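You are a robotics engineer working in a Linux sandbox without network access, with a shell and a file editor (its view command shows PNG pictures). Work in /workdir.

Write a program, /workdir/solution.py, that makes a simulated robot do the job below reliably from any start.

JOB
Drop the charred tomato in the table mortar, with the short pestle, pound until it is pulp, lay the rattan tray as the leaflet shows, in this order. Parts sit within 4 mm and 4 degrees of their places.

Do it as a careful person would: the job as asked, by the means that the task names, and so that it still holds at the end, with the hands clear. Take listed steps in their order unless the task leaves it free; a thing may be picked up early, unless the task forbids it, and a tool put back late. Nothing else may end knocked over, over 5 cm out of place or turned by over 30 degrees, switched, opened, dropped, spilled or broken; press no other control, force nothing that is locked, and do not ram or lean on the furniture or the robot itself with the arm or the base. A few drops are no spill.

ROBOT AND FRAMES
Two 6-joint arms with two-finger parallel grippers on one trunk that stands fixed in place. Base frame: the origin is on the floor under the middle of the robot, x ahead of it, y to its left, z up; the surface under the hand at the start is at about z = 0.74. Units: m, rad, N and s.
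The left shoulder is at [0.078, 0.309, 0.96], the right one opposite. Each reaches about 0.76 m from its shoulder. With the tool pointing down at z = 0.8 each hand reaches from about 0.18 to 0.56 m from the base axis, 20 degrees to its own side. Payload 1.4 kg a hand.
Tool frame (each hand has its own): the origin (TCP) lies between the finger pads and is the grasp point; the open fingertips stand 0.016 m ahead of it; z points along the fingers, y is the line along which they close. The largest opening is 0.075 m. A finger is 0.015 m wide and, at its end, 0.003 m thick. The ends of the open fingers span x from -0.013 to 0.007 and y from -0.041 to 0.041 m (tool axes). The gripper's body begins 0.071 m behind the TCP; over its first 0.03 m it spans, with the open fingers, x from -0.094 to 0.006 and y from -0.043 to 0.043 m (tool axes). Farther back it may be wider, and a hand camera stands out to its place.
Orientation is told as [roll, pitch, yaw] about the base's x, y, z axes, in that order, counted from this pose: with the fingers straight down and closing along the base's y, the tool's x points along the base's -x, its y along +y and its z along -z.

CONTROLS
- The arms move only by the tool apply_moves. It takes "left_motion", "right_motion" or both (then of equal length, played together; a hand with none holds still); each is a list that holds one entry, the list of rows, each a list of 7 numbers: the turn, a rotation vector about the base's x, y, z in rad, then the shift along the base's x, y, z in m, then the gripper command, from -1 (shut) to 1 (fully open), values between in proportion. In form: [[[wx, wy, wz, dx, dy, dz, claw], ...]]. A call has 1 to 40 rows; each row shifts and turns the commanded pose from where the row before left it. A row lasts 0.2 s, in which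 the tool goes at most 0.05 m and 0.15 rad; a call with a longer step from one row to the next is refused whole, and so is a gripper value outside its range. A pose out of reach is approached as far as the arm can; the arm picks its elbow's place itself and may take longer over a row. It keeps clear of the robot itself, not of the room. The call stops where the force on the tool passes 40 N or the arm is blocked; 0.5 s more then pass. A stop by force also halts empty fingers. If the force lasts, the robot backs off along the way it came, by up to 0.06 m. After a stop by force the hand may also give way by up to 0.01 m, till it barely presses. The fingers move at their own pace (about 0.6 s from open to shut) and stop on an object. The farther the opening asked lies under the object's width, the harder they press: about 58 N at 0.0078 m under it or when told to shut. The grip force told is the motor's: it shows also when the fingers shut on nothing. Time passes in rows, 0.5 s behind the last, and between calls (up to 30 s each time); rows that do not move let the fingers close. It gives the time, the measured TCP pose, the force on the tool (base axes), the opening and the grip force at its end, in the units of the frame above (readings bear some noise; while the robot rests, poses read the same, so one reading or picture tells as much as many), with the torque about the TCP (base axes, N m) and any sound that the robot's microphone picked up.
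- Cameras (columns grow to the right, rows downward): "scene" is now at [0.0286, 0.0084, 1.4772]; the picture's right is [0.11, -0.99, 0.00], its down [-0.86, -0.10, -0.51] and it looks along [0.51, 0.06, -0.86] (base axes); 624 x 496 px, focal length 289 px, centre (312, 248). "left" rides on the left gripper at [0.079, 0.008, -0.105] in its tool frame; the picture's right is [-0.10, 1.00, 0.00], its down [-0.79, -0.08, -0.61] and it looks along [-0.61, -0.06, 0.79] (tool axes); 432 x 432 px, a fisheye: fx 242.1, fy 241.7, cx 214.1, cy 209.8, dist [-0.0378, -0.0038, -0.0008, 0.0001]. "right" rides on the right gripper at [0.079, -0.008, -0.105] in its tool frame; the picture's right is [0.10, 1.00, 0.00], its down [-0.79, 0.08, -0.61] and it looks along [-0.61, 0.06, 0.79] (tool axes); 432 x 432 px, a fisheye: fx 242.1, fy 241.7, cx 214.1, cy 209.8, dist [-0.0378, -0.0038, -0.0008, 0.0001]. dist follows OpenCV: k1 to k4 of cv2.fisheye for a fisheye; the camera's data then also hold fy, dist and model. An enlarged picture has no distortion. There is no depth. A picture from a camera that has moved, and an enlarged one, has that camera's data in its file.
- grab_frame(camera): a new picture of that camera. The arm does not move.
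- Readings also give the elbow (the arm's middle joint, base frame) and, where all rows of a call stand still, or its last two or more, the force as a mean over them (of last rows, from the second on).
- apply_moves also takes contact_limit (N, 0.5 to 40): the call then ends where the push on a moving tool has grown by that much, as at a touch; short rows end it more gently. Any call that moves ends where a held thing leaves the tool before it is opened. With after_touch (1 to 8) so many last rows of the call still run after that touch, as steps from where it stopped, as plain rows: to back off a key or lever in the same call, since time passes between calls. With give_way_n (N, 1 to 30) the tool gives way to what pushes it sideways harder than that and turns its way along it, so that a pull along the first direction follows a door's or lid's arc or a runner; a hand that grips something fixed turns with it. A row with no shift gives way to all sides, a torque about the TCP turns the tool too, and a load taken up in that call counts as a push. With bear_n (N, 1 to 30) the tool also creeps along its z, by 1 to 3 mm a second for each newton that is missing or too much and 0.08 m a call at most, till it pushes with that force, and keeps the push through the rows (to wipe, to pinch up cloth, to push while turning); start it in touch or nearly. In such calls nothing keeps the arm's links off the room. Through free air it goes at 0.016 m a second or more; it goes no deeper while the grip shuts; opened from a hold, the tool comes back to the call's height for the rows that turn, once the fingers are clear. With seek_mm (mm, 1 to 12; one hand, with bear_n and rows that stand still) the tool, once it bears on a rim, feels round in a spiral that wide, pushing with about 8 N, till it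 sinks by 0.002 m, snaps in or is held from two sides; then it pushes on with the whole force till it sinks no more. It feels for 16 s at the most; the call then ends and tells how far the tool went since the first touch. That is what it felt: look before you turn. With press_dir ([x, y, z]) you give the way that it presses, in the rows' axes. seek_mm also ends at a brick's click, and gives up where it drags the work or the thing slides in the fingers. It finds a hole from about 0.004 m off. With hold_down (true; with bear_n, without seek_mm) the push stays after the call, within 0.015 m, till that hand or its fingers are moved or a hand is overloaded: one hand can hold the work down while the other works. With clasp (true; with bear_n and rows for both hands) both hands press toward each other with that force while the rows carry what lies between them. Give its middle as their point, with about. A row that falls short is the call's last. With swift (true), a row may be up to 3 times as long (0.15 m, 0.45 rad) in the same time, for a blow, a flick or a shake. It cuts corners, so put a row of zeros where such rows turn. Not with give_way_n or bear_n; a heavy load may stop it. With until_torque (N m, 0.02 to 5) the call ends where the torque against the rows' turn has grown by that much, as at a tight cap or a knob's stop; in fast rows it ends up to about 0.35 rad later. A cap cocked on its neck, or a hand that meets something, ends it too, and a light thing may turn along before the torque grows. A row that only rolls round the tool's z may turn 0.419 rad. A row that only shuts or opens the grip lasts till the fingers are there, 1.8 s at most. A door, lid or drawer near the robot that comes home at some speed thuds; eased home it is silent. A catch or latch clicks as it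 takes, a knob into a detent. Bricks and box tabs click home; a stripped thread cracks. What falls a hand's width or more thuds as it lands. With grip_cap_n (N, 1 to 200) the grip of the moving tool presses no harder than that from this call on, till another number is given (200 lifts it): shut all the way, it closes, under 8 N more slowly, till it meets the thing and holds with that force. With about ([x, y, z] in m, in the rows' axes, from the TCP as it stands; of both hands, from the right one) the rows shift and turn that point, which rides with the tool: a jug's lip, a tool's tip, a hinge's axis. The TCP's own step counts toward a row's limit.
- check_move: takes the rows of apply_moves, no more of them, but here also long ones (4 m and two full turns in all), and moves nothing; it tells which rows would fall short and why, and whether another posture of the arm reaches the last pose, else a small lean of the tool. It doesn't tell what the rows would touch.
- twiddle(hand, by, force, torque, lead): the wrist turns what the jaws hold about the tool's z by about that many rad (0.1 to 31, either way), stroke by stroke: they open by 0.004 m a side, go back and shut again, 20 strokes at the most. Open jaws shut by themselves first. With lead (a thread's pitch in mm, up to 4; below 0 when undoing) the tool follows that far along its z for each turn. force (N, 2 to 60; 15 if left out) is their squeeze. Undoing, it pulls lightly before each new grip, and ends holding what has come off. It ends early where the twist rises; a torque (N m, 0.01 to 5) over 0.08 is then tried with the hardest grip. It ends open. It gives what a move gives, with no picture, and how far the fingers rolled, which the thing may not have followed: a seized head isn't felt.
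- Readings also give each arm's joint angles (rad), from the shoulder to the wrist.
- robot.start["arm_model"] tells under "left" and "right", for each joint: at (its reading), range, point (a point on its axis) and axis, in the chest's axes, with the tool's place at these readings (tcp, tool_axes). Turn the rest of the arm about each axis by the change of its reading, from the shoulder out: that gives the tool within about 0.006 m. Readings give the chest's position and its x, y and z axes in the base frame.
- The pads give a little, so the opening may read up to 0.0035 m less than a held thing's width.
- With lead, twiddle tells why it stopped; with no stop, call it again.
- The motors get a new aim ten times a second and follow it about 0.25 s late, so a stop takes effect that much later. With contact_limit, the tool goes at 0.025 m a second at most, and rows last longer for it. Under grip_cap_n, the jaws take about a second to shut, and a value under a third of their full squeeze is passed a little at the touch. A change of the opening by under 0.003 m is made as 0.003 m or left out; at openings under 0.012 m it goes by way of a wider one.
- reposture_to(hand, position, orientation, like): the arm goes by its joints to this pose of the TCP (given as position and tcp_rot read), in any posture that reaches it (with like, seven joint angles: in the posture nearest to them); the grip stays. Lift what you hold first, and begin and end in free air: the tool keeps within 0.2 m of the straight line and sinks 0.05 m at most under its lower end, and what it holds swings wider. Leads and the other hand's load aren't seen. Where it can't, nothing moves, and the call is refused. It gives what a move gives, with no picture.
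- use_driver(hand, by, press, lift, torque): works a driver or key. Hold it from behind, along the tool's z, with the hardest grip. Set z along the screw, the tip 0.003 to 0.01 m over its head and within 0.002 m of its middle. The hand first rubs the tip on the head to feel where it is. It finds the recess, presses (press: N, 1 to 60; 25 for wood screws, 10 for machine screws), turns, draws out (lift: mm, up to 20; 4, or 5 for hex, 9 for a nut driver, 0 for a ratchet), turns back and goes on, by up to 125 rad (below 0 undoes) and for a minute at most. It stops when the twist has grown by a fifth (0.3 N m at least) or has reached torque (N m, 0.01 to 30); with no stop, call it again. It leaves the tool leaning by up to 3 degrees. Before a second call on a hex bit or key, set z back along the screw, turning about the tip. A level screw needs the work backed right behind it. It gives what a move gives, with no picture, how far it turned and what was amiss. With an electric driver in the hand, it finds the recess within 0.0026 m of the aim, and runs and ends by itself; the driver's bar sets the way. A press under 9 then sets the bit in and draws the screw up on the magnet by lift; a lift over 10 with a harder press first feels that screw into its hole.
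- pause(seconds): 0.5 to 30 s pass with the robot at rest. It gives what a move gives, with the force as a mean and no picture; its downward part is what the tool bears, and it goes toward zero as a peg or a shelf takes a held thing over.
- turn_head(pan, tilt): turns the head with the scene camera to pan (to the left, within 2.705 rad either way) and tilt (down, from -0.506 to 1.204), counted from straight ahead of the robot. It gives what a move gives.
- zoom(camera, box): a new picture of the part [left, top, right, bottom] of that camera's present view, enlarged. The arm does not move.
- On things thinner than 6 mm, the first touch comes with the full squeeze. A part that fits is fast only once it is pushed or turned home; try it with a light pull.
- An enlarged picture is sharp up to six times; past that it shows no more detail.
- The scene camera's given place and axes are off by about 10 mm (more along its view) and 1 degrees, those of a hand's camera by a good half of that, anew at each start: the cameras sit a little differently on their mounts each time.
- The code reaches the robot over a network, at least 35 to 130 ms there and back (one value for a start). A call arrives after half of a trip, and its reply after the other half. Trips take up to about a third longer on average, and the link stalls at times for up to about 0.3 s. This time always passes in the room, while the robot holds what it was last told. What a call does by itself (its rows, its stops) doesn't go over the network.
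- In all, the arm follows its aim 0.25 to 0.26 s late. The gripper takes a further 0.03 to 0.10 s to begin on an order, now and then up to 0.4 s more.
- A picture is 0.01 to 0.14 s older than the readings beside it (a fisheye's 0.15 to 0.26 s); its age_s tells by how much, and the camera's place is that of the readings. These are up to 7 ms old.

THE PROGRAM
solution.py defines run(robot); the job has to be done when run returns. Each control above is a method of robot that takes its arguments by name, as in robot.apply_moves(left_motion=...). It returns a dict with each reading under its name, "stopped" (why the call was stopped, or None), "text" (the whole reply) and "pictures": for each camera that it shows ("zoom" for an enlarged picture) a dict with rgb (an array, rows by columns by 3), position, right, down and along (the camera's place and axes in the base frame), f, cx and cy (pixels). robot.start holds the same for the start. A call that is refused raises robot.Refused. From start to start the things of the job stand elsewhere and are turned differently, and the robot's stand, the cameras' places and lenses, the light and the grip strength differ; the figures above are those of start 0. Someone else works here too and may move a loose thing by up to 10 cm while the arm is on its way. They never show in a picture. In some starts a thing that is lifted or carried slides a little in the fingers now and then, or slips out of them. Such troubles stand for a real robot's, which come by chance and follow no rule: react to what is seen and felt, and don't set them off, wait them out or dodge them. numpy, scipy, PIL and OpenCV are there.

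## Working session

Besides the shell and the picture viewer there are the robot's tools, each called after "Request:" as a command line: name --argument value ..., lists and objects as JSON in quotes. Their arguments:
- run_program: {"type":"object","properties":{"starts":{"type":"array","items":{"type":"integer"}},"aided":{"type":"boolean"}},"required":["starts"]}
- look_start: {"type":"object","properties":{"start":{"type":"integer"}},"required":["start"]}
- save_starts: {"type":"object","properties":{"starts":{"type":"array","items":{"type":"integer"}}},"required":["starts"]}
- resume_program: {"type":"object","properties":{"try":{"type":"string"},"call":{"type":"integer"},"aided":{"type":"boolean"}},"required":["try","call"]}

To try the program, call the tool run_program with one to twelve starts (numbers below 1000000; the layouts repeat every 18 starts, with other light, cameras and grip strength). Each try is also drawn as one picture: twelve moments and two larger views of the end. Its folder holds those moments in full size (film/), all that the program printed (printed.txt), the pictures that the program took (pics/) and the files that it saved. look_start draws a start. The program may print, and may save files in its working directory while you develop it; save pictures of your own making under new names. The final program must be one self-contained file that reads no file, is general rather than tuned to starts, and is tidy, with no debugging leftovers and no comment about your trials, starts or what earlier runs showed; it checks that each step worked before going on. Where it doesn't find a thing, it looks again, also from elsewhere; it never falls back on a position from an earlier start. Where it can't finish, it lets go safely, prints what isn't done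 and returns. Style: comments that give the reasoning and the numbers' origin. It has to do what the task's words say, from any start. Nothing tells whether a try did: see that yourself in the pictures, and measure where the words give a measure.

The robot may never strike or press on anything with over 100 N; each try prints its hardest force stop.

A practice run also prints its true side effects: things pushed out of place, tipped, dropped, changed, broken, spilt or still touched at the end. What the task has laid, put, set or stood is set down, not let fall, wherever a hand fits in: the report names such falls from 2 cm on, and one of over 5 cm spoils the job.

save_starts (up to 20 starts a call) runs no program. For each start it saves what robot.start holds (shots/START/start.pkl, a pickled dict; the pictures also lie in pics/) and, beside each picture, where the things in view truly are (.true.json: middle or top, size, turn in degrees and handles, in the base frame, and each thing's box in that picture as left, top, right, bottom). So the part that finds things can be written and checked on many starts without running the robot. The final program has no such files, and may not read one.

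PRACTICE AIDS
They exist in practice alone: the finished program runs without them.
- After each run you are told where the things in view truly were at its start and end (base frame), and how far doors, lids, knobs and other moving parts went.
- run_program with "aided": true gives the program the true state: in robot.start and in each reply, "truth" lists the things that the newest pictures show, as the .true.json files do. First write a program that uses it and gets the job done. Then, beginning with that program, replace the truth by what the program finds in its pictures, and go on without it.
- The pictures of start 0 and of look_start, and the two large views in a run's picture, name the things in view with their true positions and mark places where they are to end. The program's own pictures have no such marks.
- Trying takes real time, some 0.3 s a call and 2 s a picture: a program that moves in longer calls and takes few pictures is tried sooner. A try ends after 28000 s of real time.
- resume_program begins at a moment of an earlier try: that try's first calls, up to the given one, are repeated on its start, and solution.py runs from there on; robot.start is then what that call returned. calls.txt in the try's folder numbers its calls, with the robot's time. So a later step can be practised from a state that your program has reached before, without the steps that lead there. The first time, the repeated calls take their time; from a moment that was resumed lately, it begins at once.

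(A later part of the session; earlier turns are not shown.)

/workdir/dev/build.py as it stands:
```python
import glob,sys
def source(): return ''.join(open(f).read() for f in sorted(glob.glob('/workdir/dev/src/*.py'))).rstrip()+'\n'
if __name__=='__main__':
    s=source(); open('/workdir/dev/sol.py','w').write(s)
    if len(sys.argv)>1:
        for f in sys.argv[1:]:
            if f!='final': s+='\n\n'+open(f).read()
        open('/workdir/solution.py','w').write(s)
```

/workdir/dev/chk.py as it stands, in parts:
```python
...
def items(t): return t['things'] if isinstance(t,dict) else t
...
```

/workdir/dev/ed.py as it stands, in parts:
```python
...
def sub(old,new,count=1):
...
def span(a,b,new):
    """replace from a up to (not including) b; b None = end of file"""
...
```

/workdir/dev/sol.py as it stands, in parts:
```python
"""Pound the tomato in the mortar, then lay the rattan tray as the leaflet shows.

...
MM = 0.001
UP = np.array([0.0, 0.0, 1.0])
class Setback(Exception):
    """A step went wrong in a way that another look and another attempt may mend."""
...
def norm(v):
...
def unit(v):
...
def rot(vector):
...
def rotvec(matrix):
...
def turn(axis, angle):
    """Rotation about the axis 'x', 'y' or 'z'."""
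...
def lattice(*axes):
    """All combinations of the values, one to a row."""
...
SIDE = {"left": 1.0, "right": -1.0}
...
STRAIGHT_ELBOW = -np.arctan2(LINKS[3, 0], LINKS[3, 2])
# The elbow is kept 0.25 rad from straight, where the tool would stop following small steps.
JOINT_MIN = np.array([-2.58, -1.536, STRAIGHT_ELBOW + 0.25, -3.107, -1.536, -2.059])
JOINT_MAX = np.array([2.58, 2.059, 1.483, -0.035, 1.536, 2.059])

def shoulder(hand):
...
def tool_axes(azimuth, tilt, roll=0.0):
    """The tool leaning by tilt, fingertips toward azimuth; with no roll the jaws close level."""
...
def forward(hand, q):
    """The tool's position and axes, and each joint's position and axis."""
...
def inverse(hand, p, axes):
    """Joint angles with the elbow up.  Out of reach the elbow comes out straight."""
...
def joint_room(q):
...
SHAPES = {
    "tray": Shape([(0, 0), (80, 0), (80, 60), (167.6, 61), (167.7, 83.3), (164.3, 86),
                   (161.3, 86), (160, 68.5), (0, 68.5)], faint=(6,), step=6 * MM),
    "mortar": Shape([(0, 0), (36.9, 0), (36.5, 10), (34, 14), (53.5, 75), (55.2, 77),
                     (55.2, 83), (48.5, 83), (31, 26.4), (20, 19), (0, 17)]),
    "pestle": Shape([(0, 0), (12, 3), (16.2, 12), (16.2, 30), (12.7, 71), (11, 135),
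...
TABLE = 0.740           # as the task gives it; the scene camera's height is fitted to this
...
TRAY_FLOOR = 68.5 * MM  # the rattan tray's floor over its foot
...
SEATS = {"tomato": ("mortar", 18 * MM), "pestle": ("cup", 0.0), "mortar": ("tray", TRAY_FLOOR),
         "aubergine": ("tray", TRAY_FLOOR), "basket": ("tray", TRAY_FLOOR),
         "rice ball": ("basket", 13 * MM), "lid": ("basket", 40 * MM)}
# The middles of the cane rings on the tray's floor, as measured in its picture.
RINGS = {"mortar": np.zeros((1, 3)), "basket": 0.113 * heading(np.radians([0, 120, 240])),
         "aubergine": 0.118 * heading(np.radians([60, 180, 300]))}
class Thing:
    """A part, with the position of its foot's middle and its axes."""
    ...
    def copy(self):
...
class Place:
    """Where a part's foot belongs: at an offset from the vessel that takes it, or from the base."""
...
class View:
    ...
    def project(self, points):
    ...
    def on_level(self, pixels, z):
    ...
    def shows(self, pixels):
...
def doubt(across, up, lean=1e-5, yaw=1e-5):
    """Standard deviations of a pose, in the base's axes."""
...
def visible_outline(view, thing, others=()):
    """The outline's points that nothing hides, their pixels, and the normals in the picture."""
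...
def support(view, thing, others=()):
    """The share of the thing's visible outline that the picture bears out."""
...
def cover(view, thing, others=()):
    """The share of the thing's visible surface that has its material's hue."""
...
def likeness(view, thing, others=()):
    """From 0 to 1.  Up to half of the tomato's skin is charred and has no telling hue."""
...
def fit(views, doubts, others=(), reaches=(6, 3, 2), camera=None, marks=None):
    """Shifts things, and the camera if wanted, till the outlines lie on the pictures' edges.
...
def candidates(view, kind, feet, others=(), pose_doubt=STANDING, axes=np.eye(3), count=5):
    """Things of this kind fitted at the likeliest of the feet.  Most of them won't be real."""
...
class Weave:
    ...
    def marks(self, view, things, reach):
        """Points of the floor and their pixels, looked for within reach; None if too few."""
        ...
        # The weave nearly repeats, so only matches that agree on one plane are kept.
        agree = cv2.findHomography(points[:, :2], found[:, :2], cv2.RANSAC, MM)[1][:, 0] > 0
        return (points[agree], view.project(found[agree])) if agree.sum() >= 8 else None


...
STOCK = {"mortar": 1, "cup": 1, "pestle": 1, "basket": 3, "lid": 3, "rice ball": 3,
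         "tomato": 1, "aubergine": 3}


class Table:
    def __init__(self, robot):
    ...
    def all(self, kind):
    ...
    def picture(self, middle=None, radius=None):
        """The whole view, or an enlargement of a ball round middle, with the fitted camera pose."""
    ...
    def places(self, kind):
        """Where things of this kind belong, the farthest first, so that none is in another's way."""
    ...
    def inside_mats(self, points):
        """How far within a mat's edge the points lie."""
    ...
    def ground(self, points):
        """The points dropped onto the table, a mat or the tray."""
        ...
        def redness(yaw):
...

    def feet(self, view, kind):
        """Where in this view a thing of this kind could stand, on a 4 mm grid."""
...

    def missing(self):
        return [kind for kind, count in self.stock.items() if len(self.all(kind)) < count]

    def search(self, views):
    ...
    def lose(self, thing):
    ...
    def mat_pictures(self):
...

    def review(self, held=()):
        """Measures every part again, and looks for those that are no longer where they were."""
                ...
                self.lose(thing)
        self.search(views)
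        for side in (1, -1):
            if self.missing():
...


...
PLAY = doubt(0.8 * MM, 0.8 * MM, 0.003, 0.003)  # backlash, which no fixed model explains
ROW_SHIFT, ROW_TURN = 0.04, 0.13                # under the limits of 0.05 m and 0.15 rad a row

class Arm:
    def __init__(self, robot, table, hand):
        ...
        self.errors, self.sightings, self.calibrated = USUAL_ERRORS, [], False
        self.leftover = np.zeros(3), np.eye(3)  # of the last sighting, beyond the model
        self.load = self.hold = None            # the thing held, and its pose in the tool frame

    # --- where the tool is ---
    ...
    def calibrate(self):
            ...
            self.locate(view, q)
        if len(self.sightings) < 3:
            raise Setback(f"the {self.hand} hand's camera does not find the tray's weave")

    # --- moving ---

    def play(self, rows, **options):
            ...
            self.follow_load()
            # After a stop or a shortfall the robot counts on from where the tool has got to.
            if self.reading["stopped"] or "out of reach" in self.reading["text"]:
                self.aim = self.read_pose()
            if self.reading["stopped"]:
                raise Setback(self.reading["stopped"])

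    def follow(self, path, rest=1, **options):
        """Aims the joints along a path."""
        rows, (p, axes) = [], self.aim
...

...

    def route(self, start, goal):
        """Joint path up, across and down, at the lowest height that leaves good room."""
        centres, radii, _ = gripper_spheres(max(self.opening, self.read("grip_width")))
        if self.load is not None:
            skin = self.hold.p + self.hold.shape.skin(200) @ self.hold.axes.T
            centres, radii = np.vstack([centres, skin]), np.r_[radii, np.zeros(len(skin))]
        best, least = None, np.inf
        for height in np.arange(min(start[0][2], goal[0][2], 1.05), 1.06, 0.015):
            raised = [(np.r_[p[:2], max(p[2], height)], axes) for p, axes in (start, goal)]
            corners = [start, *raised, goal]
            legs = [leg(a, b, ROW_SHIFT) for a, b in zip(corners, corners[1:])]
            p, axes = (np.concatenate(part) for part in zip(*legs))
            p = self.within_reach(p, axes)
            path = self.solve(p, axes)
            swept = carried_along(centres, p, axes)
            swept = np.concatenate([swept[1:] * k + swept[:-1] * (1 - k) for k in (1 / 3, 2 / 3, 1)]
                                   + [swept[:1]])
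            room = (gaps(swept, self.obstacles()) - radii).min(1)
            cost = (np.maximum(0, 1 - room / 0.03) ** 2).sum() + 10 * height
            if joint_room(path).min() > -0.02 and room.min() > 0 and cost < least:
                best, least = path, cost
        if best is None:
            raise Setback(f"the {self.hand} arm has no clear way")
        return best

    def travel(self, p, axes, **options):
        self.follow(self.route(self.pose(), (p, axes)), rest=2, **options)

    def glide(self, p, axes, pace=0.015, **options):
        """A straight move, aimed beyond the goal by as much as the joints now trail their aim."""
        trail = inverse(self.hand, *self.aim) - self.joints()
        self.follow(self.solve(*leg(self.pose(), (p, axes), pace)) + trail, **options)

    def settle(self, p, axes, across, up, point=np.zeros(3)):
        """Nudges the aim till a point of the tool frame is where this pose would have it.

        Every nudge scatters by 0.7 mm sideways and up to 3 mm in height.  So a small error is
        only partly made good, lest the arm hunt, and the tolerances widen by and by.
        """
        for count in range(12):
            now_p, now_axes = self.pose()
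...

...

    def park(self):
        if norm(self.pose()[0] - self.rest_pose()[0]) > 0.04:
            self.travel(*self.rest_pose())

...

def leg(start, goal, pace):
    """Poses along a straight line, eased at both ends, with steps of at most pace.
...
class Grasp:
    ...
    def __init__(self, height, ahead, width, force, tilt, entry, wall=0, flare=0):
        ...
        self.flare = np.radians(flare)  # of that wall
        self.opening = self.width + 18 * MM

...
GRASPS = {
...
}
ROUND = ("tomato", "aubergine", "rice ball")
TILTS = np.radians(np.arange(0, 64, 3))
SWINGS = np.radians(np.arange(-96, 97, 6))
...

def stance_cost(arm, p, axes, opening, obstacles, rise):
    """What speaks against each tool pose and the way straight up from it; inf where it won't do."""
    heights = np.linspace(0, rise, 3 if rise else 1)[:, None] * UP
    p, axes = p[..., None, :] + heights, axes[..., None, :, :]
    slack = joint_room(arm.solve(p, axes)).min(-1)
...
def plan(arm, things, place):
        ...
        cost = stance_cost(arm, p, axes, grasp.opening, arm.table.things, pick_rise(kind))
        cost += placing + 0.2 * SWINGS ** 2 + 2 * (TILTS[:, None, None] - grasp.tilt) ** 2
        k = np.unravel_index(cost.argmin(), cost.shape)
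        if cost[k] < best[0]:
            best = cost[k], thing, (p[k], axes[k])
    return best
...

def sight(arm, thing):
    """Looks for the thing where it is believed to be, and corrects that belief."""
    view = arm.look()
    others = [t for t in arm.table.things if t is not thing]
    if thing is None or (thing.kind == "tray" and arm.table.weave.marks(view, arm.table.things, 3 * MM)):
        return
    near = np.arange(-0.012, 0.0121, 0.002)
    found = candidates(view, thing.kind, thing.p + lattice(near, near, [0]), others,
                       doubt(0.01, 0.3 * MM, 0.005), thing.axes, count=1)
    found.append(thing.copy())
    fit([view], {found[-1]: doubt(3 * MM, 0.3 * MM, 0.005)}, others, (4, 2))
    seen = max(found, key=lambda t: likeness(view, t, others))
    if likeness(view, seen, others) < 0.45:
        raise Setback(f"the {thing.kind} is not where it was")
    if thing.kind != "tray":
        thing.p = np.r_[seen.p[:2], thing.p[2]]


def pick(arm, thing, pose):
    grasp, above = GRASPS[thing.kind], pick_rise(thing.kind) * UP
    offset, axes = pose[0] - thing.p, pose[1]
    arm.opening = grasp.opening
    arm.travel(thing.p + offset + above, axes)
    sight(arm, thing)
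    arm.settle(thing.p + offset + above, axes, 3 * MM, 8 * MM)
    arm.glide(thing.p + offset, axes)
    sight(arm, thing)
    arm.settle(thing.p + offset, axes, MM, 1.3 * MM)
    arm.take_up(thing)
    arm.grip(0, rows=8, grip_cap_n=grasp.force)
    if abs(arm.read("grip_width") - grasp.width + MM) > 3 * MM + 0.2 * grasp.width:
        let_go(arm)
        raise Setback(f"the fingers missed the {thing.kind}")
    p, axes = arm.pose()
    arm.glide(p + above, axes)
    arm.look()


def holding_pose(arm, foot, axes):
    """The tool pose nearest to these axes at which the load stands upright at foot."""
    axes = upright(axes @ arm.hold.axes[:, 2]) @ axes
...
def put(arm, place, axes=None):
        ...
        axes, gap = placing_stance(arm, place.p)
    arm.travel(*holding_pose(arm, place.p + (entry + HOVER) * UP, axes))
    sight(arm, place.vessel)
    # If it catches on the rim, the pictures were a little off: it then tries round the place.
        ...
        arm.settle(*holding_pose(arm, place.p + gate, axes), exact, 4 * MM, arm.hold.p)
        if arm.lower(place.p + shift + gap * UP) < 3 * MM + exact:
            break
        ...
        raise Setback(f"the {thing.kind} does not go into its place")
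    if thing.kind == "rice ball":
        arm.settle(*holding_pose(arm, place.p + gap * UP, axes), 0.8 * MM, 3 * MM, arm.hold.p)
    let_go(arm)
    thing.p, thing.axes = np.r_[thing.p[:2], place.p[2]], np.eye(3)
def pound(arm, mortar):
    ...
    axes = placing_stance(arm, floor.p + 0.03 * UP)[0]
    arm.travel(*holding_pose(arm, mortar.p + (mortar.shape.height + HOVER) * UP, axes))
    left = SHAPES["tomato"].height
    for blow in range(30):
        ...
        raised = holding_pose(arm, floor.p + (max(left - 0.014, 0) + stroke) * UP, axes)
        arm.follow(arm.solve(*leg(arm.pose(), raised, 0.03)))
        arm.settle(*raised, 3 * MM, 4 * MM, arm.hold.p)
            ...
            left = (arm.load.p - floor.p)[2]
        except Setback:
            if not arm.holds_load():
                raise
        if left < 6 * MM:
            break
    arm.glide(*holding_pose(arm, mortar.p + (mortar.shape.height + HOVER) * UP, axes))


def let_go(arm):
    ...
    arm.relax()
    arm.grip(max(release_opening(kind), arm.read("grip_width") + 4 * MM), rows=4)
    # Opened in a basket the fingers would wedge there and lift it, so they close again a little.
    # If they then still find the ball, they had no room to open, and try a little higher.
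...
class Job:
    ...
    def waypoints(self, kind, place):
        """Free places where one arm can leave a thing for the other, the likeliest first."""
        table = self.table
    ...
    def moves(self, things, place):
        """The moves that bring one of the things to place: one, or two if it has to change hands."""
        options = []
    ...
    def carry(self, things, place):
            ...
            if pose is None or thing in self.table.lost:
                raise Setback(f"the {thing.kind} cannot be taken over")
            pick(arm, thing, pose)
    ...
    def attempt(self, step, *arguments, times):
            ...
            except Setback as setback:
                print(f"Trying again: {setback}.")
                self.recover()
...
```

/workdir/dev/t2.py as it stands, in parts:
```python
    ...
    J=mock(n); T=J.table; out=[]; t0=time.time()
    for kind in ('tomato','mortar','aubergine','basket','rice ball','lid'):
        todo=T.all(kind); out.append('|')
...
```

```bash
cd /workdir/dev; cat > e1.py <<'E'
from ed import *
# ---- shapes / table
sub('''"rice ball": ("basket", 13 * MM), "lid": ("basket", 40 * MM)}''','''"rice ball": ("basket", 12 * MM), "lid": ("basket", 41.5 * MM)}''')
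sub('''# The elbow is kept 0.25 rad from straight, where the tool would stop following small steps.''','''# The elbow is kept 0.25 rad from straight, where the tool would stop following small steps,
# and the wrist pitch 0.15 rad from its upper stop.''')
sub('1.483, -0.035, 1.536','1.483, -0.185, 1.536')
span('''    def feet(self, view, kind):''','''    def missing''','''    def footing(self, kind, points):
        """The points dropped to where a thing of this kind would stand, in its vessel if need be."""
        feet = self.ground(points)
        for place in self.places(kind) if kind in SEATS else ():
            feet[norm((feet - place.p)[..., :2]) < 0.015, 2] = place.p[2]
        return feet

    def feet(self, view, kind):
        """Where in this view a thing of this kind could stand, on a 4 mm grid."""
        feet = self.tray.p + lattice(np.arange(-0.35, 0.3, 0.004), np.arange(-0.7, 0.7, 0.004), [0])
        return self.footing(kind, feet[view.shows(view.project(feet + 0.03 * UP))])

''')
span('''    def review(self, held=()):''','''        self.search(views)
        for side''','''    def measure(self, view, thing):
        """Corrects a thing's pose.  False if it is no longer there."""
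        others = [t for t in self.things if t is not thing]
        shown, whole = (len(visible_outline(view, thing, hiding)[0]) for hiding in (others, ()))
        if shown < 15 or any(t.kind == "lid" and norm((t.p - thing.p)[:2]) < 0.015 for t in others):
            return True
        seen = Thing(thing.kind, self.footing(thing.kind, thing.middle))
        fit([view], {seen: doubt(3 * MM, 0.01 * MM)}, others, (8, 5, 3, 2))
        # A part that has caught on a ring or a rim leans by 5 degrees or more, whereas one that
        # stands flat never seems to lean by more than 3.
        if thing.kind not in ROUND:
            leaning = seen.copy()
            fit([view], {leaning: doubt(3 * MM, 3 * MM, 0.1)}, others, (8, 5, 3, 2))
            if leaning.lean > PERCHED and support(view, leaning, others) > support(view, seen, others) + 0.1:
                seen = leaning
                seen.p = view.on_level(view.project(seen.p), self.footing(seen.kind, seen.p)[2]
                                       + seen.shape.profile[1, 0] * np.sin(seen.lean))
        if likeness(view, seen, others) > 0.45:
            thing.p, thing.axes = seen.p, seen.axes
            return True
        return shown < 0.7 * whole and cover(view, thing, others) > 0.5

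    def review(self, held=()):
        """Measures every part again, and looks for those that are no longer where they were."""
        views = [self.track_tray()] + self.mat_pictures()
        for thing in [t for t in self.things[1:] if t not in held]:
            view = max(views, key=lambda v: len(visible_outline(v, thing)[0]))
            if not view.shows(view.project(thing.middle)):
                view = self.picture(thing.middle, 0.15)
                views.append(view)
            if not self.measure(view, thing):
                self.lose(thing)
''')
sub('''         "tomato": 1, "aubergine": 3}
''','''         "tomato": 1, "aubergine": 3}
ROUND = ("tomato", "aubergine", "rice ball")    # their outlines tell nothing of a lean
PERCHED = np.radians(3.5)
''')
sub('''ROUND = ("tomato", "aubergine", "rice ball")
TILTS''','TILTS')
sub('''        agree = cv2.findHomography(points[:, :2], found[:, :2], cv2.RANSAC, MM)[1][:, 0] > 0
''','''        agree = np.ravel(cv2.findHomography(points[:, :2], found[:, :2], cv2.RANSAC, MM)[1]) == 1
''')
# ---- arm
sub('''ROW_SHIFT, ROW_TURN = 0.04, 0.13                # under the limits of 0.05 m and 0.15 rad a row''',
'''NO_LEFTOVER = np.zeros(3), np.eye(3)
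SAG = 0.012     # at long reach, friction may leave the tool this much lower than elsewhere''')
sub('''        self.leftover = np.zeros(3), np.eye(3)  # of the last sighting, beyond the model
        self.load = self.hold = None            # the thing held, and its pose in the tool frame
''','''        self.leftover = NO_LEFTOVER     # of the last sighting, beyond the model
        self.load = self.hold = None    # the thing held, and its pose in the tool frame
        self.origin = None              # the place it was taken from, and the tool's axes there
        self.tried = []                 # poses in which a pick went wrong
''')
sub('''        if len(self.sightings) < 3:
            raise Setback(f"the {self.hand} hand's camera does not find the tray's weave")
''','''        if len(self.sightings) < 3:
            raise Setback(f"the {self.hand} hand's camera does not find the tray's weave")
        self.calibrated = True
''')
span('''            # After a stop or a shortfall''','''    def follow(self''','''            # After a stop or a shortfall the robot counts on from where the tool has got to.
            if self.reading["stopped"] or "out of reach" in self.reading["text"]:
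                self.aim = self.read_pose()
                raise Setback(self.reading["stopped"] or f"the {self.hand} arm fell short")
        if self.load is not None and not self.holds_load():
            raise Setback(f"the {self.load.kind} is not between the fingers")

''')
span('''    def route(self, start, goal):''','''    def settle''','''    def route(self, start, goal):
        """A joint path up, across and down that leaves good room, and the room all along it."""
        centres, radii, _ = gripper_spheres(max(self.opening, self.read("grip_width")))
        wanted = 3 * SAG
        if self.load is not None:
            skin = self.hold.p + self.hold.shape.skin(200) @ self.hold.axes.T
            centres, radii = np.vstack([centres, skin]), np.r_[radii, np.zeros(len(skin))]
            wanted += SAG * (self.load.kind == "mortar")
        best, least = None, np.inf
        for bow, height in lattice((0, 0.08, -0.08),
                                   np.arange(min(start[0][2], goal[0][2], 1.05), 1.06, 0.015)):
            cost = 10 * height + 5 * abs(bow)
            if cost > least:
                continue
            raised = [(np.r_[p[:2], max(p[2], height)], axes) for p, axes in (start, goal)]
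            legs = leg(start, raised[0]), leg(*raised, bow), leg(raised[1], goal)
            p, axes = (np.concatenate(part) for part in zip(*legs))
            # Behind the parts stands the leaflet, so no detour leads farther out than the ends.
            if p[:, 0].max() > max(start[0][0], goal[0][0]) + 0.01:
                continue
            p = self.within_reach(p, axes)
            path = self.solve(p, axes)
            room = (gaps(carried_along(centres, p, axes), self.obstacles()) - radii).min(1)
            cost += (np.maximum(0, 1 - room[1:] / wanted) ** 2 * norm(np.diff(p, axis=0))).sum() / 0.005
            if joint_room(path[2:]).min() > -0.1 and room.min() > min(0, room[0] - 2 * MM) and cost < least:
                best, least = (path, room), cost
        if best is None:
            raise Setback(f"the {self.hand} arm has no clear way")
        return best

    def travel(self, p, axes):
        """Goes to a pose in free air.  It slows down where room is scarce, since it cuts corners."""
        if self.load is None or self.load.kind != "mortar":
            self.leftover = NO_LEFTOVER
        path, room = self.route(self.pose(), (p, axes))
        self.follow(paced(self.hand, path, np.clip(0.7 * room[1:], 0.012, 0.04)), rest=2)

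    def glide(self, p, axes, pace=0.015):
        """A straight move, aimed beyond the goal by as much as the joints now trail their aim."""
        trail = inverse(self.hand, *self.aim) - self.joints()
        self.follow(paced(self.hand, self.solve(*leg(self.pose(), (p, axes))), pace) + trail)

''')
span('''def leg(start, goal, pace):''',None,'''def leg(start, goal, bow=0.0):
    """Poses about a centimetre apart from start to goal, on a line that bulges sideways by bow.

    The turn about the vertical goes by the front, as the wrist must, even if that is longer.
    """
    shift, swing = goal[0] - start[0], azimuth_of(goal[1]) - azimuth_of(start[1])
    rest = rotvec(turn("z", -swing) @ goal[1] @ start[1].T)
    shares = np.linspace(0, 1, 2 + int(max(norm(shift) / 0.012, np.hypot(swing, norm(rest)) / 0.06)))
    bulge = np.outer(np.sin(np.pi * shares), bow * unit(np.cross(UP, shift)))
    return (start[0] + np.outer(shares, shift) + bulge,
            np.array([turn("z", s * swing) @ rot(s * rest) @ start[1] for s in shares]))


def paced(hand, path, pace):
    """A joint path cut into rows, eased at both ends, in which the tool goes at most pace.

    A nearly straight elbow lags far behind the other joints unless it is moved slowly.
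    """
    steps, bend = abs(np.diff(path, axis=0)), np.maximum(path[1:, 2] - STRAIGHT_ELBOW, 0.2)
    rows = np.max([norm(np.diff(forward(hand, path)[0], axis=0)) / pace, steps.max(1) / 0.12,
                   steps[:, 2] / (0.15 * bend)], axis=0)
    clock = np.r_[0, np.cumsum(rows + 1e-9)]
    ticks = np.cumsum(np.r_[0.4, np.ones(int(clock[-1] + 0.2)), 0.4])
    return np.column_stack([np.interp(ticks / ticks[-1], clock / clock[-1], q) for q in path.T])


''')
sub('''    def park(self):
        if norm''','''    def park(self):
        if norm''')
# ---- handling
sub('''        self.opening = self.width + 18 * MM''','''        self.opening = self.width + (24 if flare else 18) * MM''')
sub('''    heights = np.linspace(0, rise, 3 if rise else 1)[:, None] * UP
    p, axes = p[..., None, :] + heights, axes[..., None, :, :]''','''    axes = axes[..., None, :, :]
    p = p[..., None, :] + np.linspace(0, rise, 3 if rise else 1)[:, None] * way_out(axes)''')
sub('''def stance_cost(arm, p, axes, opening, obstacles, rise):
    """What speaks against each tool pose and the way straight up from it; inf where it won't do."""''','''def way_out(axes):
    """The steepest way up along the pads, which lean with a flared wall."""
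    return UP - axes[..., 1] * axes[..., 2:, 1]


def stance_cost(arm, p, axes, opening, obstacles, rise):
    """What speaks against each tool pose and the way out of it; inf where it won't do."""''')
sub('''        cost += placing + 0.2 * SWINGS ** 2 + 2 * (TILTS[:, None, None] - grasp.tilt) ** 2
''','''        cost += placing + 0.2 * SWINGS ** 2 + 2 * (TILTS[:, None, None] - grasp.tilt) ** 2
        for tried_p, tried_axes in arm.tried:
            cost += 2 * np.exp(-(norm(p - tried_p) / 0.03) ** 2 - (norm(norm(axes - tried_axes)) / 0.4) ** 2)
''')
span('''def sight(arm, thing):''','''def holding_pose''','''def sight(arm, thing):
    """Looks for the thing where it is believed to be, and corrects that belief."""
    table, near = arm.table, np.arange(-0.012, 0.0121, 0.002)
    others = [t for t in table.things if t is not thing]
    for _ in range(2):
        view = arm.look()
        if thing is None or (thing is table.tray and table.weave.marks(view, table.things, 3 * MM)):
            return
        found = [thing.copy()]
        fit([view], {found[0]: doubt(3 * MM, 0.5 * MM, 0.02)}, others, (4, 2))
        found += candidates(view, thing.kind, thing.p + lattice(near, near, [0]), others,
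                            doubt(0.01, 0.5 * MM, 0.02), thing.axes, count=1)
        # Chance fits reach a likeness of 0.6, but hardly just where the thing is expected.
        scores = [likeness(view, t, others) - 0.3 * (norm(t.middle - thing.middle) > 4 * MM) for t in found]
        if max(scores) > 0.35:
            if thing is not table.tray:
                thing.p = thing.p + (found[np.argmax(scores)].middle - thing.middle) * [1, 1, 0]
            return
        arm.grip(arm.opening)
    raise Setback(f"the {thing.kind} is not where it was")


def pick(arm, thing, pose):
    grasp, offset, axes = GRASPS[thing.kind], pose[0] - thing.p, pose[1]
    above = offset + pick_rise(thing.kind) * way_out(axes)
    arm.tried.append(pose)
    arm.opening = grasp.opening
    arm.travel(thing.p + above + SAG / 2 * UP, axes)
    sight(arm, thing)
    arm.settle(thing.p + above, axes, 3 * MM, SAG)
    arm.glide(thing.p + offset, axes)
    sight(arm, thing)
    arm.settle(thing.p + offset, axes, MM, 1.3 * MM)
    arm.origin = Place(None, arm.table.footing(thing.kind, thing.p)), axes
    arm.take_up(thing)
    arm.grip(0, rows=8, grip_cap_n=grasp.force)
    if abs(arm.read("grip_width") - grasp.width + MM) > 3 * MM + 0.2 * grasp.width:
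        let_go(arm)
        raise Setback(f"the fingers missed the {thing.kind}")
    p, axes = arm.pose()
    arm.glide(p + pick_rise(thing.kind) * UP, axes)
    arm.look(fresh=True)
    arm.tried.clear()


''')
sub('''    arm.travel(*holding_pose(arm, place.p + (entry + HOVER) * UP, axes))
    sight''','''    arm.travel(*holding_pose(arm, place.p + (entry + HOVER + SAG) * UP, axes))
    sight''')
sub('''        if arm.lower(place.p + shift + gap * UP) < 3 * MM + exact:''','''        if arm.lower(place.p + shift + (gap and gap + 4 * MM) * UP) < 3 * MM + exact:''')
sub('''    if thing.kind == "rice ball":
        arm.settle(*holding_pose(arm, place.p + gap * UP, axes), 0.8 * MM, 3 * MM, arm.hold.p)
''','''    if gap:
        arm.settle(*holding_pose(arm, place.p + gap * UP, axes), 0.7 * exact, 1.5 * exact, arm.hold.p)
''')
sub('''    arm.travel(*holding_pose(arm, mortar.p + (mortar.shape.height + HOVER) * UP, axes))
    left''','''    arm.travel(*holding_pose(arm, mortar.p + (mortar.shape.height + HOVER + SAG) * UP, axes))
    left''')
sub('''arm.follow(arm.solve(*leg(arm.pose(), raised, 0.03)))''','''arm.follow(paced(arm.hand, arm.solve(*leg(arm.pose(), raised)), 0.03))''')
sub('''        except Setback:
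            if not arm.holds_load():
                raise
        if left < 6 * MM:
            break
    arm.glide(*holding_pose(arm, mortar.p + (mortar.shape.height + HOVER) * UP, axes))
''','''        except Setback:
            arm.grip(0)     # a stop on force is no mishap here, so long as the pestle is still held
        if left < 6 * MM:
            break
    arm.glide(*holding_pose(arm, mortar.p + (mortar.shape.height + HOVER) * UP, axes))
    return left < 6 * MM
''')
sub('''    arm.grip(max(release_opening(kind), arm.read("grip_width") + 4 * MM), rows=4)
''','''    eased = arm.read("grip_width") + 4 * MM
    arm.grip(eased if kind == "rice ball" else max(release_opening(kind), eased), rows=4)
''')
E
python e1.py
cat > src/90_job.py <<'E'
# ---------------------------------------------------------------------------------------------
# The job
# ---------------------------------------------------------------------------------------------

# The steps in their order; from the mortar on they are the leaflet's.
STEPS = {"tomato": "the tomato in the mortar", "pulp": "the tomato pounded to pulp",
         "pestle": "the pestle back in its cup", "mortar": "the mortar in the tray's middle ring",
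         "aubergine": "an aubergine in each small ring", "basket": "a basket in each large ring",
         "rice ball": "a rice ball in each basket", "lid": "a lid on each basket"}
TOLERANCE = 4 * MM
NEARBY = 0.015      # a part this near its place is in or on its vessel


class Job:
    def __init__(self, robot):
        self.robot, self.table = robot, Table(robot)
        self.arms = [Arm(robot, self.table, hand) for hand in SIDE]
        self.whole_tomato, self.pulped = None, False
        self.settings = {}  # how often each part has been set into a place

    # --- looking ---

    def prepare(self):
        for arm in self.arms:
            arm.park()
        self.table.survey()
        before = self.table.tray.p
        for arm in self.arms:
            arm.calibrate()
            arm.park()
        self.review()
        if norm(self.table.tray.p - before) > 2 * MM:
            raise Setback("the tray was moved while the arms were measured against it")
        self.scout()

    def review(self):
        for arm in self.arms:
            arm.park()
        self.table.review([arm.load for arm in self.arms])

    def scout(self):
        """The hands look for whatever the scene camera misses."""
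        table = self.table
        for spot in [np.r_[mat.mean(0), TABLE] for mat in table.mats] + [table.tray.p]:
            arm = min(self.arms, key=lambda a: norm(shoulder(a.hand) - spot))
            if table.missing() and arm.load is None:
                axes = tool_axes(bearing(arm, spot), 0.3)
                arm.travel(arm.within_reach(spot + [-0.02, 0, 0.22], axes), axes)
                table.search([arm.look()])
                arm.park()

    def unfilled(self, kind, allowed):
        """The places that lack a thing of this kind, and the things that are in no place."""
        things, empty = self.table.all(kind), []
        for place in self.table.places(kind):
            seated = [t for t in things if norm(t.p - place.p) < allowed(t) and t.lean < PERCHED]
            things = [t for t in things if t not in seated]
            empty += [] if seated else [place]
        return empty, things

    def leeway(self, thing):
        """How far off its place a part is left alone.

        At first that is the tolerance less the scene camera's error of about 1 mm.  It widens
        with each setting, as one more would hardly do better.  Other parts are centred by their
        vessels, or lie too deep in them to be taken again, and a filled basket has no room for
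        a finger.
        """
        filled = any(norm((t.p - thing.p)[:2]) < NEARBY for t in self.table.all("rice ball"))
        if thing.kind not in RINGS or filled:
            return NEARBY
        return TOLERANCE + (0.4 * self.settings.get(thing, 0) - 1.4) * MM

    def done(self, step, allowed=None):
        if step == "pulp" or (step == "tomato" and self.whole_tomato):
            return step == "tomato" or self.pulped
        return (len(self.table.places(step)) == STOCK[step]
                and not self.unfilled(step, allowed or self.leeway)[0])

    # --- carrying ---

    def is_free(self, kind, spots, besides=None):
        """Whether a thing of this kind would have 15 mm to spare at each of these spots."""
        return np.all([(norm((spots - t.p)[..., :2]) > t.shape.radius + SHAPES[kind].radius + 0.015)
                       | (t is self.table.tray) * (spots[..., 2] > TABLE + TRAY_FLOOR / 2)
                       for t in self.table.things if t is not besides], axis=0)

    def waypoints(self, kind):
        """Free places where one arm can leave a thing for the other, the likeliest first."""
        table, radius = self.table, SHAPES[kind].radius
        spots = table.ground(table.tray.p + lattice(np.arange(-0.3, 0.1, 0.015),
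                                                    np.arange(-0.45, 0.45, 0.015), [0]))
        # Between the mats there is sure to be table, but a mat's rim is no place to stand.
        between = cv2.convexHull(np.vstack(table.mats).astype(np.float32))[:, 0]
        spots = spots[(depth_within(between, spots) > radius) & self.is_free(kind, spots)
                      & (abs(table.inside_mats(spots)) > radius + 0.015)
                      & (spots[:, 2] < TABLE + TRAY_FLOOR / 2)]
        chosen = [ring for ring in table.places(kind) if kind in RINGS and self.is_free(kind, ring.p)]
        for spot in sorted(spots, key=lambda p: max(norm(p - shoulder(hand)) for hand in SIDE)):
            if len(chosen) < 7 and all(norm(spot - other.p) > 0.06 for other in chosen):
                chosen.append(Place(None, spot))
        return chosen

    def moves(self, things, place):
        """The moves that bring one of the things to place: one, or two if it has to change hands."""
        options = []
        for arm in self.arms:
            cost, thing, _ = plan(arm, things, place.p)
            options.append((cost, [(arm, thing, place)]))
        if not np.isfinite(min(cost for cost, _ in options)):
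            for spot in self.waypoints(things[0].kind):
                for giver, taker in (self.arms, self.arms[::-1]):
                    cost, thing, _ = plan(giver, things, spot.p)
                    if thing is not None:
                        origin, thing.p = thing.p, spot.p
                        cost += plan(taker, [thing], place.p)[0]
                        thing.p = origin
                        options.append((cost, [(giver, thing, spot), (taker, thing, place)]))
        cost, moves = min(options, key=lambda option: option[0])
        if not np.isfinite(cost):
            raise Setback(f"no arm can bring the {things[0].kind} to its place")
        return moves

    def carry(self, things, place):
        for arm, thing, spot in self.moves(things, place):
            pose = plan(arm, [thing], spot.p)[2]
            if pose is None or thing in self.table.lost:
                raise Setback(f"the {thing.kind} cannot be taken over")
            pick(arm, thing, pose)
            put(arm, spot)
            self.settings[thing] = self.settings.get(thing, 0) + (spot is place)
            self.review()

    # --- the steps ---

    def lay(self, kind):
        """Brings one thing of this kind to a place that lacks one."""
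        empty, things = self.unfilled(kind, self.leeway)
        if not (empty and things):
            raise Setback(f"a {kind if empty else SEATS[kind][0]} is not to be seen")
        for place in empty:
            askew = [t for t in things if norm((t.p - place.p)[:2]) < 2 * t.shape.radius]
            if askew:
                return self.carry(askew, place)
        return self.carry(things, empty[0])

    def make_pulp(self):
        table = self.table
        if not all(table.all(kind) for kind in ("pestle", "mortar", "cup")):
            raise Setback("pestle, cup and mortar are not all to be seen")
        pestle, mortar = table.all("pestle")[0], table.all("mortar")[0]
        above = mortar.p + 0.05 * UP
        arm = self.moves([pestle], Place(None, above))[0][0]
        # From here on the tomato loses its shape, and only its colour is watched.
        self.whole_tomato = self.whole_tomato or table.redness(mortar)
        table.things, table.stock["tomato"] = [t for t in table.things if t.kind != "tomato"], 0
        pick(arm, pestle, plan(arm, [pestle], above)[2])
        arm.origin = table.places("pestle")[0], arm.origin[1]
        flattened = pound(arm, mortar)
        put(arm, *arm.origin)
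        self.review()
        # Pulp is at least 2.5 times as bright as the charred skin and the shade beside it.
        self.pulped = flattened and table.redness(mortar) > 1.6 * self.whole_tomato

    def recover(self):
        """Frees the hands and finds out how things stand.  A load goes back where it came from."""
        for arm in self.arms:
            if arm.load is not None:
                try:
                    arm.grip(0, rows=8)
                except Setback:
                    self.table.lose(arm.load)
                    arm.load = arm.hold = None
        self.review()
        for arm in self.arms:
            if arm.load is not None:
                place, axes = arm.origin
                # Should this fail as well, the next attempt goes to a free spot near this arm.
                spare = min(self.waypoints(arm.load.kind), key=lambda s: norm(s.p - place.p)
                            + (norm(s.p - place.p) < 0.03))
                arm.origin = spare, None
                if place.vessel is None and not self.is_free(arm.load.kind, place.p, arm.load):
                    place, axes = arm.origin
                put(arm, place, axes)
                self.review()
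        self.scout()

    def insist(self, action, times=3):
        """Does something, anew after each setback; the last one is passed on."""
        for _ in range(times - 1):
            try:
                return action()
            except (Setback, self.robot.Refused) as setback:
                print(f"Trying again: {setback}.")
        return action()

    def work(self):
        """Takes the first step that the pictures do not show as done, till none is left."""
        self.insist(self.prepare)
        attempts = {step: 5 + 3 * STOCK.get(step, 0) for step in STEPS}
        while step := next((step for step in STEPS if not self.done(step)), None):
            if attempts[step] == 0:
                raise Setback("too many attempts at one step")
            attempts[step] -= 1
            try:
                self.make_pulp() if step == "pulp" else self.lay(step)
            except (Setback, self.robot.Refused) as setback:
                print(f"Trying again: {setback}.")
                self.insist(self.recover)

    def withdraw(self):
        """Sets down whatever is still held, on whatever is beneath it, and clears the hands."""
        for arm in self.arms:
            if arm.holds_load():
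                arm.travel(*holding_pose(arm, arm.origin[0].p + 0.1 * UP, arm.pose()[1]))
                arm.lower(self.table.ground(arm.load.p))
                let_go(arm)
            arm.load = arm.hold = None
            arm.park()

    def report(self):
        for step, text in STEPS.items():
            # A pestle has more play in its cup than the parts on the tray are allowed.
            if not self.done(step, lambda thing: NEARBY if thing.kind == "pestle" else TOLERANCE):
                print(f"Not done: {text}.")


def run(robot):
    job = Job(robot)
    for stage in (job.work, lambda: job.insist(job.withdraw)):
        try:
            stage()
        except (Setback, robot.Refused) as setback:
            print(f"Giving up: {setback}.")
    job.report()
E
python build.py; python -c "import sol"; cat all2.sh; cat t2.py | head -40
```

```text
export OMP_NUM_THREADS=1 OPENBLAS_NUM_THREADS=1; python t2.py 0 1 2 3 4 5 6 7 8 > /tmp/o1 2>&1 & sleep 2; python t2.py 9 10 11 12 13 14 15 16 17 > /tmp/o2 2>&1; wait; cat /tmp/o1 /tmp/o2
from tools import *
class Fake:
    def __init__(s,n): s.start=pickle.load(open(f'../shots/{n}/start.pkl','rb'))
def tilt(R): return round(np.degrees(np.arccos(-R[2,2])))
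def mock(n):
    J=Job(Fake(n)); T=J.table; tr=json.load(open(f'../shots/{n}/pics/000_scene.true.json'))['things']; T.things=true_things(n); T.tray=T.all('tray')[0]
    yaw={t['name']:np.radians(t['yaw']+90) for t in tr}; T.tray.axes=turn('z',yaw['rattan tray'])
    box=np.array([[1,1],[-1,1],[-1,-1],[1,-1]])
    cl=np.mean([t.p for t in T.all('basket')+T.all('lid')],0); cr=T.all('tomato')[0].p+turn('z',yaw['table mortar'])@[-.05,0,0]
    T.mats=[cl[:2]+(box*[.175,.125])@turn('z',yaw['rice basket'])[:2,:2].T,cr[:2]+(box*[.175,.135])@turn('z',yaw['table mortar'])[:2,:2].T]
    return J
if __name__=='__main__':
  for n in map(int,sys.argv[1:]):
    J=mock(n); T=J.table; out=[]; t0=time.time()
    for kind in ('tomato','mortar','aubergine','basket','rice ball','lid'):
        todo=T.all(kind); out.append('|')
        for place in T.places(kind):
            try:
                for arm,thing,PL in J.moves(todo,place):
                    pl=PL.p; c,_,pose=plan(arm,[thing],pl); up=(pose[0]+pick_rise(kind)*UP,pose[1]); arm.opening=GRASPS[kind].opening; arm.reading=dict(arm.reading); arm.reading[arm.hand+'_grip_width']=GRASPS[kind].width
                    arm.route(arm.rest_pose(),up); arm.pose=lambda:pose; arm.take_up(thing); arm.opening=0
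                    ax,gap=placing_stance(arm,pl); h=holding_pose(arm,pl+(GRASPS[kind].entry+HOVER)*UP,ax); arm.route(up,h); arm.load=None; thing.p=pl
                    out.append(f"{arm.hand[0].upper()}{tilt(ax)}:{c:.0f}"+(f"g{gap*1000:.0f}" if gap else '')+(f'>({pl[2]:.3f})' if PL is not place else ''))
                todo.remove(thing)
            except Setback as e:
                out.append('FAIL '+str(e)[-14:]); t=todo.pop(); t.p=place.p
                for a in J.arms: a.load=None
    print(n,T.tray.p[:2],*out,round(time.time()-t0),flush=True)
```

```bash
cd /workdir/dev; cat > x4.py <<'E'
def experiment(robot):
    out=[]
    for hand in SIDE:
        a=Arm(robot,Table(robot),hand); p0,R0=a.aim; s=SIDE[hand]
        for y,z,tilt,az in ([(y,z,t,az) for y in (0.1,0.22,0.32,0.42) for z in (0.78,0.84,0.92) for t,az in ((15,0),(45,0),(30,60))] if hand=='right' else [(y,0.82,30,0) for y in (0.1,0.3,0.45)]):
            lo,hi=0.12,0.44; why=''
            for k in range(6):
                x=(lo+hi)/2; R=tool_axes(np.radians(-az*s),np.radians(tilt)); p=np.array([x,y*s,z]); m=np.array([0.46,y*s,z])
                rows=[[*map(float,rotvec(R@R0.T)),*map(float,m-p0),1.0],[0,0,0,*map(float,p-m),1.0]]
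                t=robot.check_move(**{hand+'_motion':[rows]})['text']
                if not out and k<3: log(t)
                if 'short' in t and 'row 2' in t.lower() or 'meet' in t: lo=x; why=t
                else: hi=x
            out.append((hand,y,z,tilt,az,hi,why)); log(hand,y,z,tilt,az,round(hi,3),'body' if 'meet' in why else why[:100].replace('\n',' '))
    pickle.dump(out,open('probe.pkl','wb'))
E
python build.py wrap.py x4.py
```

```text
(no output)
```

Request:
run_program --starts '[0]' --aided true

```text
start 0: the program ran to its end; ended at 25 s after 234 calls; force stops 0; side effects: none; picture: runs/011_start0/film.png
truly, at the start (base frame, m): charred tomato middle [0.548, -0.279, 0.761], turned -68.0 degrees; table mortar middle [0.406, -0.24, 0.786], turned -88.0 degrees; short pestle middle [0.535, -0.197, 0.815], turned -88.0 degrees; rattan tray middle [0.537, 0.037, 0.783], turned -91.0 degrees; rice basket middle [0.402, 0.325, 0.779], turned -91.0 degrees; sticky rice ball middle [0.381, -0.376, 0.767], turned -88.0 degrees; basket lid middle [0.404, 0.445, 0.771], turned -91.0 degrees; round aubergine middle [0.634, -0.367, 0.762], turned -88.0 degrees; rice basket middle [0.514, 0.324, 0.779], turned -91.0 degrees; sticky rice ball middle [0.466, -0.373, 0.767], turned -88.0 degrees; basket lid middle [0.516, 0.444, 0.771], turned -91.0 degrees; round aubergine middle [0.631, -0.292, 0.762], turned -88.0 degrees; rice basket middle [0.626, 0.322, 0.779], turned -91.0 degrees; sticky rice ball middle [0.551, -0.37, 0.767], turned -88.0 degrees; basket lid middle [0.628, 0.442, 0.771], turned -91.0 degrees; round aubergine middle [0.629, -0.217, 0.762], turned -88.0 degrees
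truly, at the end (base frame, m): charred tomato middle [0.548, -0.279, 0.761], turned -68.0 degrees; table mortar middle [0.406, -0.24, 0.786], turned -88.0 degrees; short pestle middle [0.535, -0.197, 0.815], turned -88.0 degrees; rattan tray middle [0.537, 0.037, 0.783], turned -91.0 degrees; rice basket middle [0.402, 0.325, 0.779], turned -91.0 degrees; sticky rice ball middle [0.381, -0.376, 0.767], turned -88.0 degrees; basket lid middle [0.404, 0.445, 0.771], turned -91.0 degrees; round aubergine middle [0.634, -0.367, 0.762], turned -88.0 degrees; rice basket middle [0.514, 0.324, 0.779], turned -91.0 degrees; sticky rice ball middle [0.466, -0.373, 0.767], turned -88.0 degrees; basket lid middle [0.516, 0.444, 0.771], turned -91.0 degrees; round aubergine middle [0.631, -0.292, 0.762], turned -88.0 degrees; rice basket middle [0.626, 0.322, 0.779], turned -91.0 degrees; sticky rice ball middle [0.551, -0.37, 0.767], turned -88.0 degrees; basket lid middle [0.628, 0.442, 0.771], turned -91.0 degrees; round aubergine middle [0.629, -0.217, 0.762], turned -88.0 degrees
```

```bash
cd /workdir/dev; head -4 ../runs/011_start0/log.txt | cut -c1-250; python - <<'E'
from tools import *
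for hand,y,z,tilt,az,x,why in pickle.load(open('../runs/011_start0/probe.pkl','rb')):
    s=SIDE[hand]; R=tool_axes(np.radians(-az*s),np.radians(tilt)); p=np.array([x,y*s,z]); c,r,_=gripper_spheres(.075); w=p+c@R.T; k=(w[:,0]-r).argmin()
    print(hand[0],y,z,tilt,az,'x %.3f'%x,'BODY' if 'meet' in why else '-','rear %.3f'%(w[k,0]-r[k]),w[k,1:].round(2),'room %.2f'%joint_room(inverse(hand,p,R)))
E
```

```text
  1 0   !! None []
  1 0 every row is in reach
  2 0   !! None []
  2 0 every row is in reach
l 0.1 0.82 30 0 x 0.195 BODY rear 0.035 [0.1  0.88] room 0.50
l 0.3 0.82 30 0 x 0.250 BODY rear 0.090 [0.3  0.88] room 0.16
l 0.45 0.82 30 0 x 0.195 BODY rear 0.035 [0.45 0.88] room 0.32
r 0.1 0.78 15 0 x 0.275 BODY rear 0.135 [-0.1   0.87] room 0.76
r 0.1 0.78 45 0 x 0.320 BODY rear 0.150 [-0.1  0.8] room 0.49
r 0.1 0.78 30 60 x 0.240 BODY rear 0.148 [-0.22  0.84] room 0.37
r 0.1 0.84 15 0 x 0.175 BODY rear 0.035 [-0.1   0.93] room 0.62
r 0.1 0.84 45 0 x 0.325 BODY rear 0.155 [-0.1   0.86] room 0.58
r 0.1 0.84 30 60 x 0.215 BODY rear 0.123 [-0.22  0.9 ] room 0.41
r 0.1 0.92 15 0 x 0.125 - rear -0.015 [-0.1   1.01] room 0.34
r 0.1 0.92 45 0 x 0.125 - rear -0.045 [-0.1   0.94] room 0.26
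r 0.1 0.92 30 60 x 0.125 - rear 0.033 [-0.22  0.98] room 0.55
r 0.22 0.78 15 0 x 0.275 BODY rear 0.135 [-0.22  0.87] room 0.47
r 0.22 0.78 45 0 x 0.320 BODY rear 0.150 [-0.22  0.8 ] room 0.15
r 0.22 0.78 30 60 x 0.240 BODY rear 0.148 [-0.34  0.84] room 0.17
r 0.22 0.84 15 0 x 0.175 BODY rear 0.035 [-0.22  0.93] room 0.31
r 0.22 0.84 45 0 x 0.325 BODY rear 0.155 [-0.22  0.86] room 0.26
r 0.22 0.84 30 60 x 0.215 BODY rear 0.123 [-0.34  0.9 ] room 0.24
r 0.22 0.92 15 0 x 0.140 BODY rear -0.000 [-0.22  1.01] room 0.22
r 0.22 0.92 45 0 x 0.250 BODY rear 0.080 [-0.22  0.94] room 0.38
r 0.22 0.92 30 60 x 0.180 BODY rear 0.088 [-0.34  0.98] room 0.42
r 0.32 0.78 15 0 x 0.275 BODY rear 0.135 [-0.32  0.87] room 0.41
r 0.32 0.78 45 0 x 0.320 BODY rear 0.150 [-0.32  0.8 ] room 0.08
r 0.32 0.78 30 60 x 0.235 BODY rear 0.143 [-0.44  0.84] room 0.26
r 0.32 0.84 15 0 x 0.245 BODY rear 0.105 [-0.32  0.93] room 0.43
r 0.32 0.84 45 0 x 0.320 BODY rear 0.150 [-0.32  0.86] room 0.18
r 0.32 0.84 30 60 x 0.215 BODY rear 0.123 [-0.44  0.9 ] room 0.34
r 0.32 0.92 15 0 x 0.230 BODY rear 0.090 [-0.32  1.01] room 0.44
r 0.32 0.92 45 0 x 0.285 BODY rear 0.115 [-0.32  0.94] room 0.36
r 0.32 0.92 30 60 x 0.195 BODY rear 0.103 [-0.44  0.98] room 0.16
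r 0.42 0.78 15 0 x 0.275 BODY rear 0.135 [-0.42  0.87] room 0.55
r 0.42 0.78 45 0 x 0.320 BODY rear 0.150 [-0.42  0.8 ] room 0.24
r 0.42 0.78 30 60 x 0.235 BODY rear 0.143 [-0.54  0.84] room 0.16
r 0.42 0.84 15 0 x 0.175 BODY rear 0.035 [-0.42  0.93] room 0.39
r 0.42 0.84 45 0 x 0.320 BODY rear 0.150 [-0.42  0.86] room 0.33
r 0.42 0.84 30 60 x 0.215 BODY rear 0.123 [-0.54  0.9 ] room 0.09
r 0.42 0.92 15 0 x 0.125 - rear -0.015 [-0.42  1.01] room 0.24
r 0.42 0.92 45 0 x 0.140 BODY rear -0.030 [-0.42  0.94] room 0.15
r 0.42 0.92 30 60 x 0.190 - rear 0.098 [-0.54  0.98] room -0.02
```

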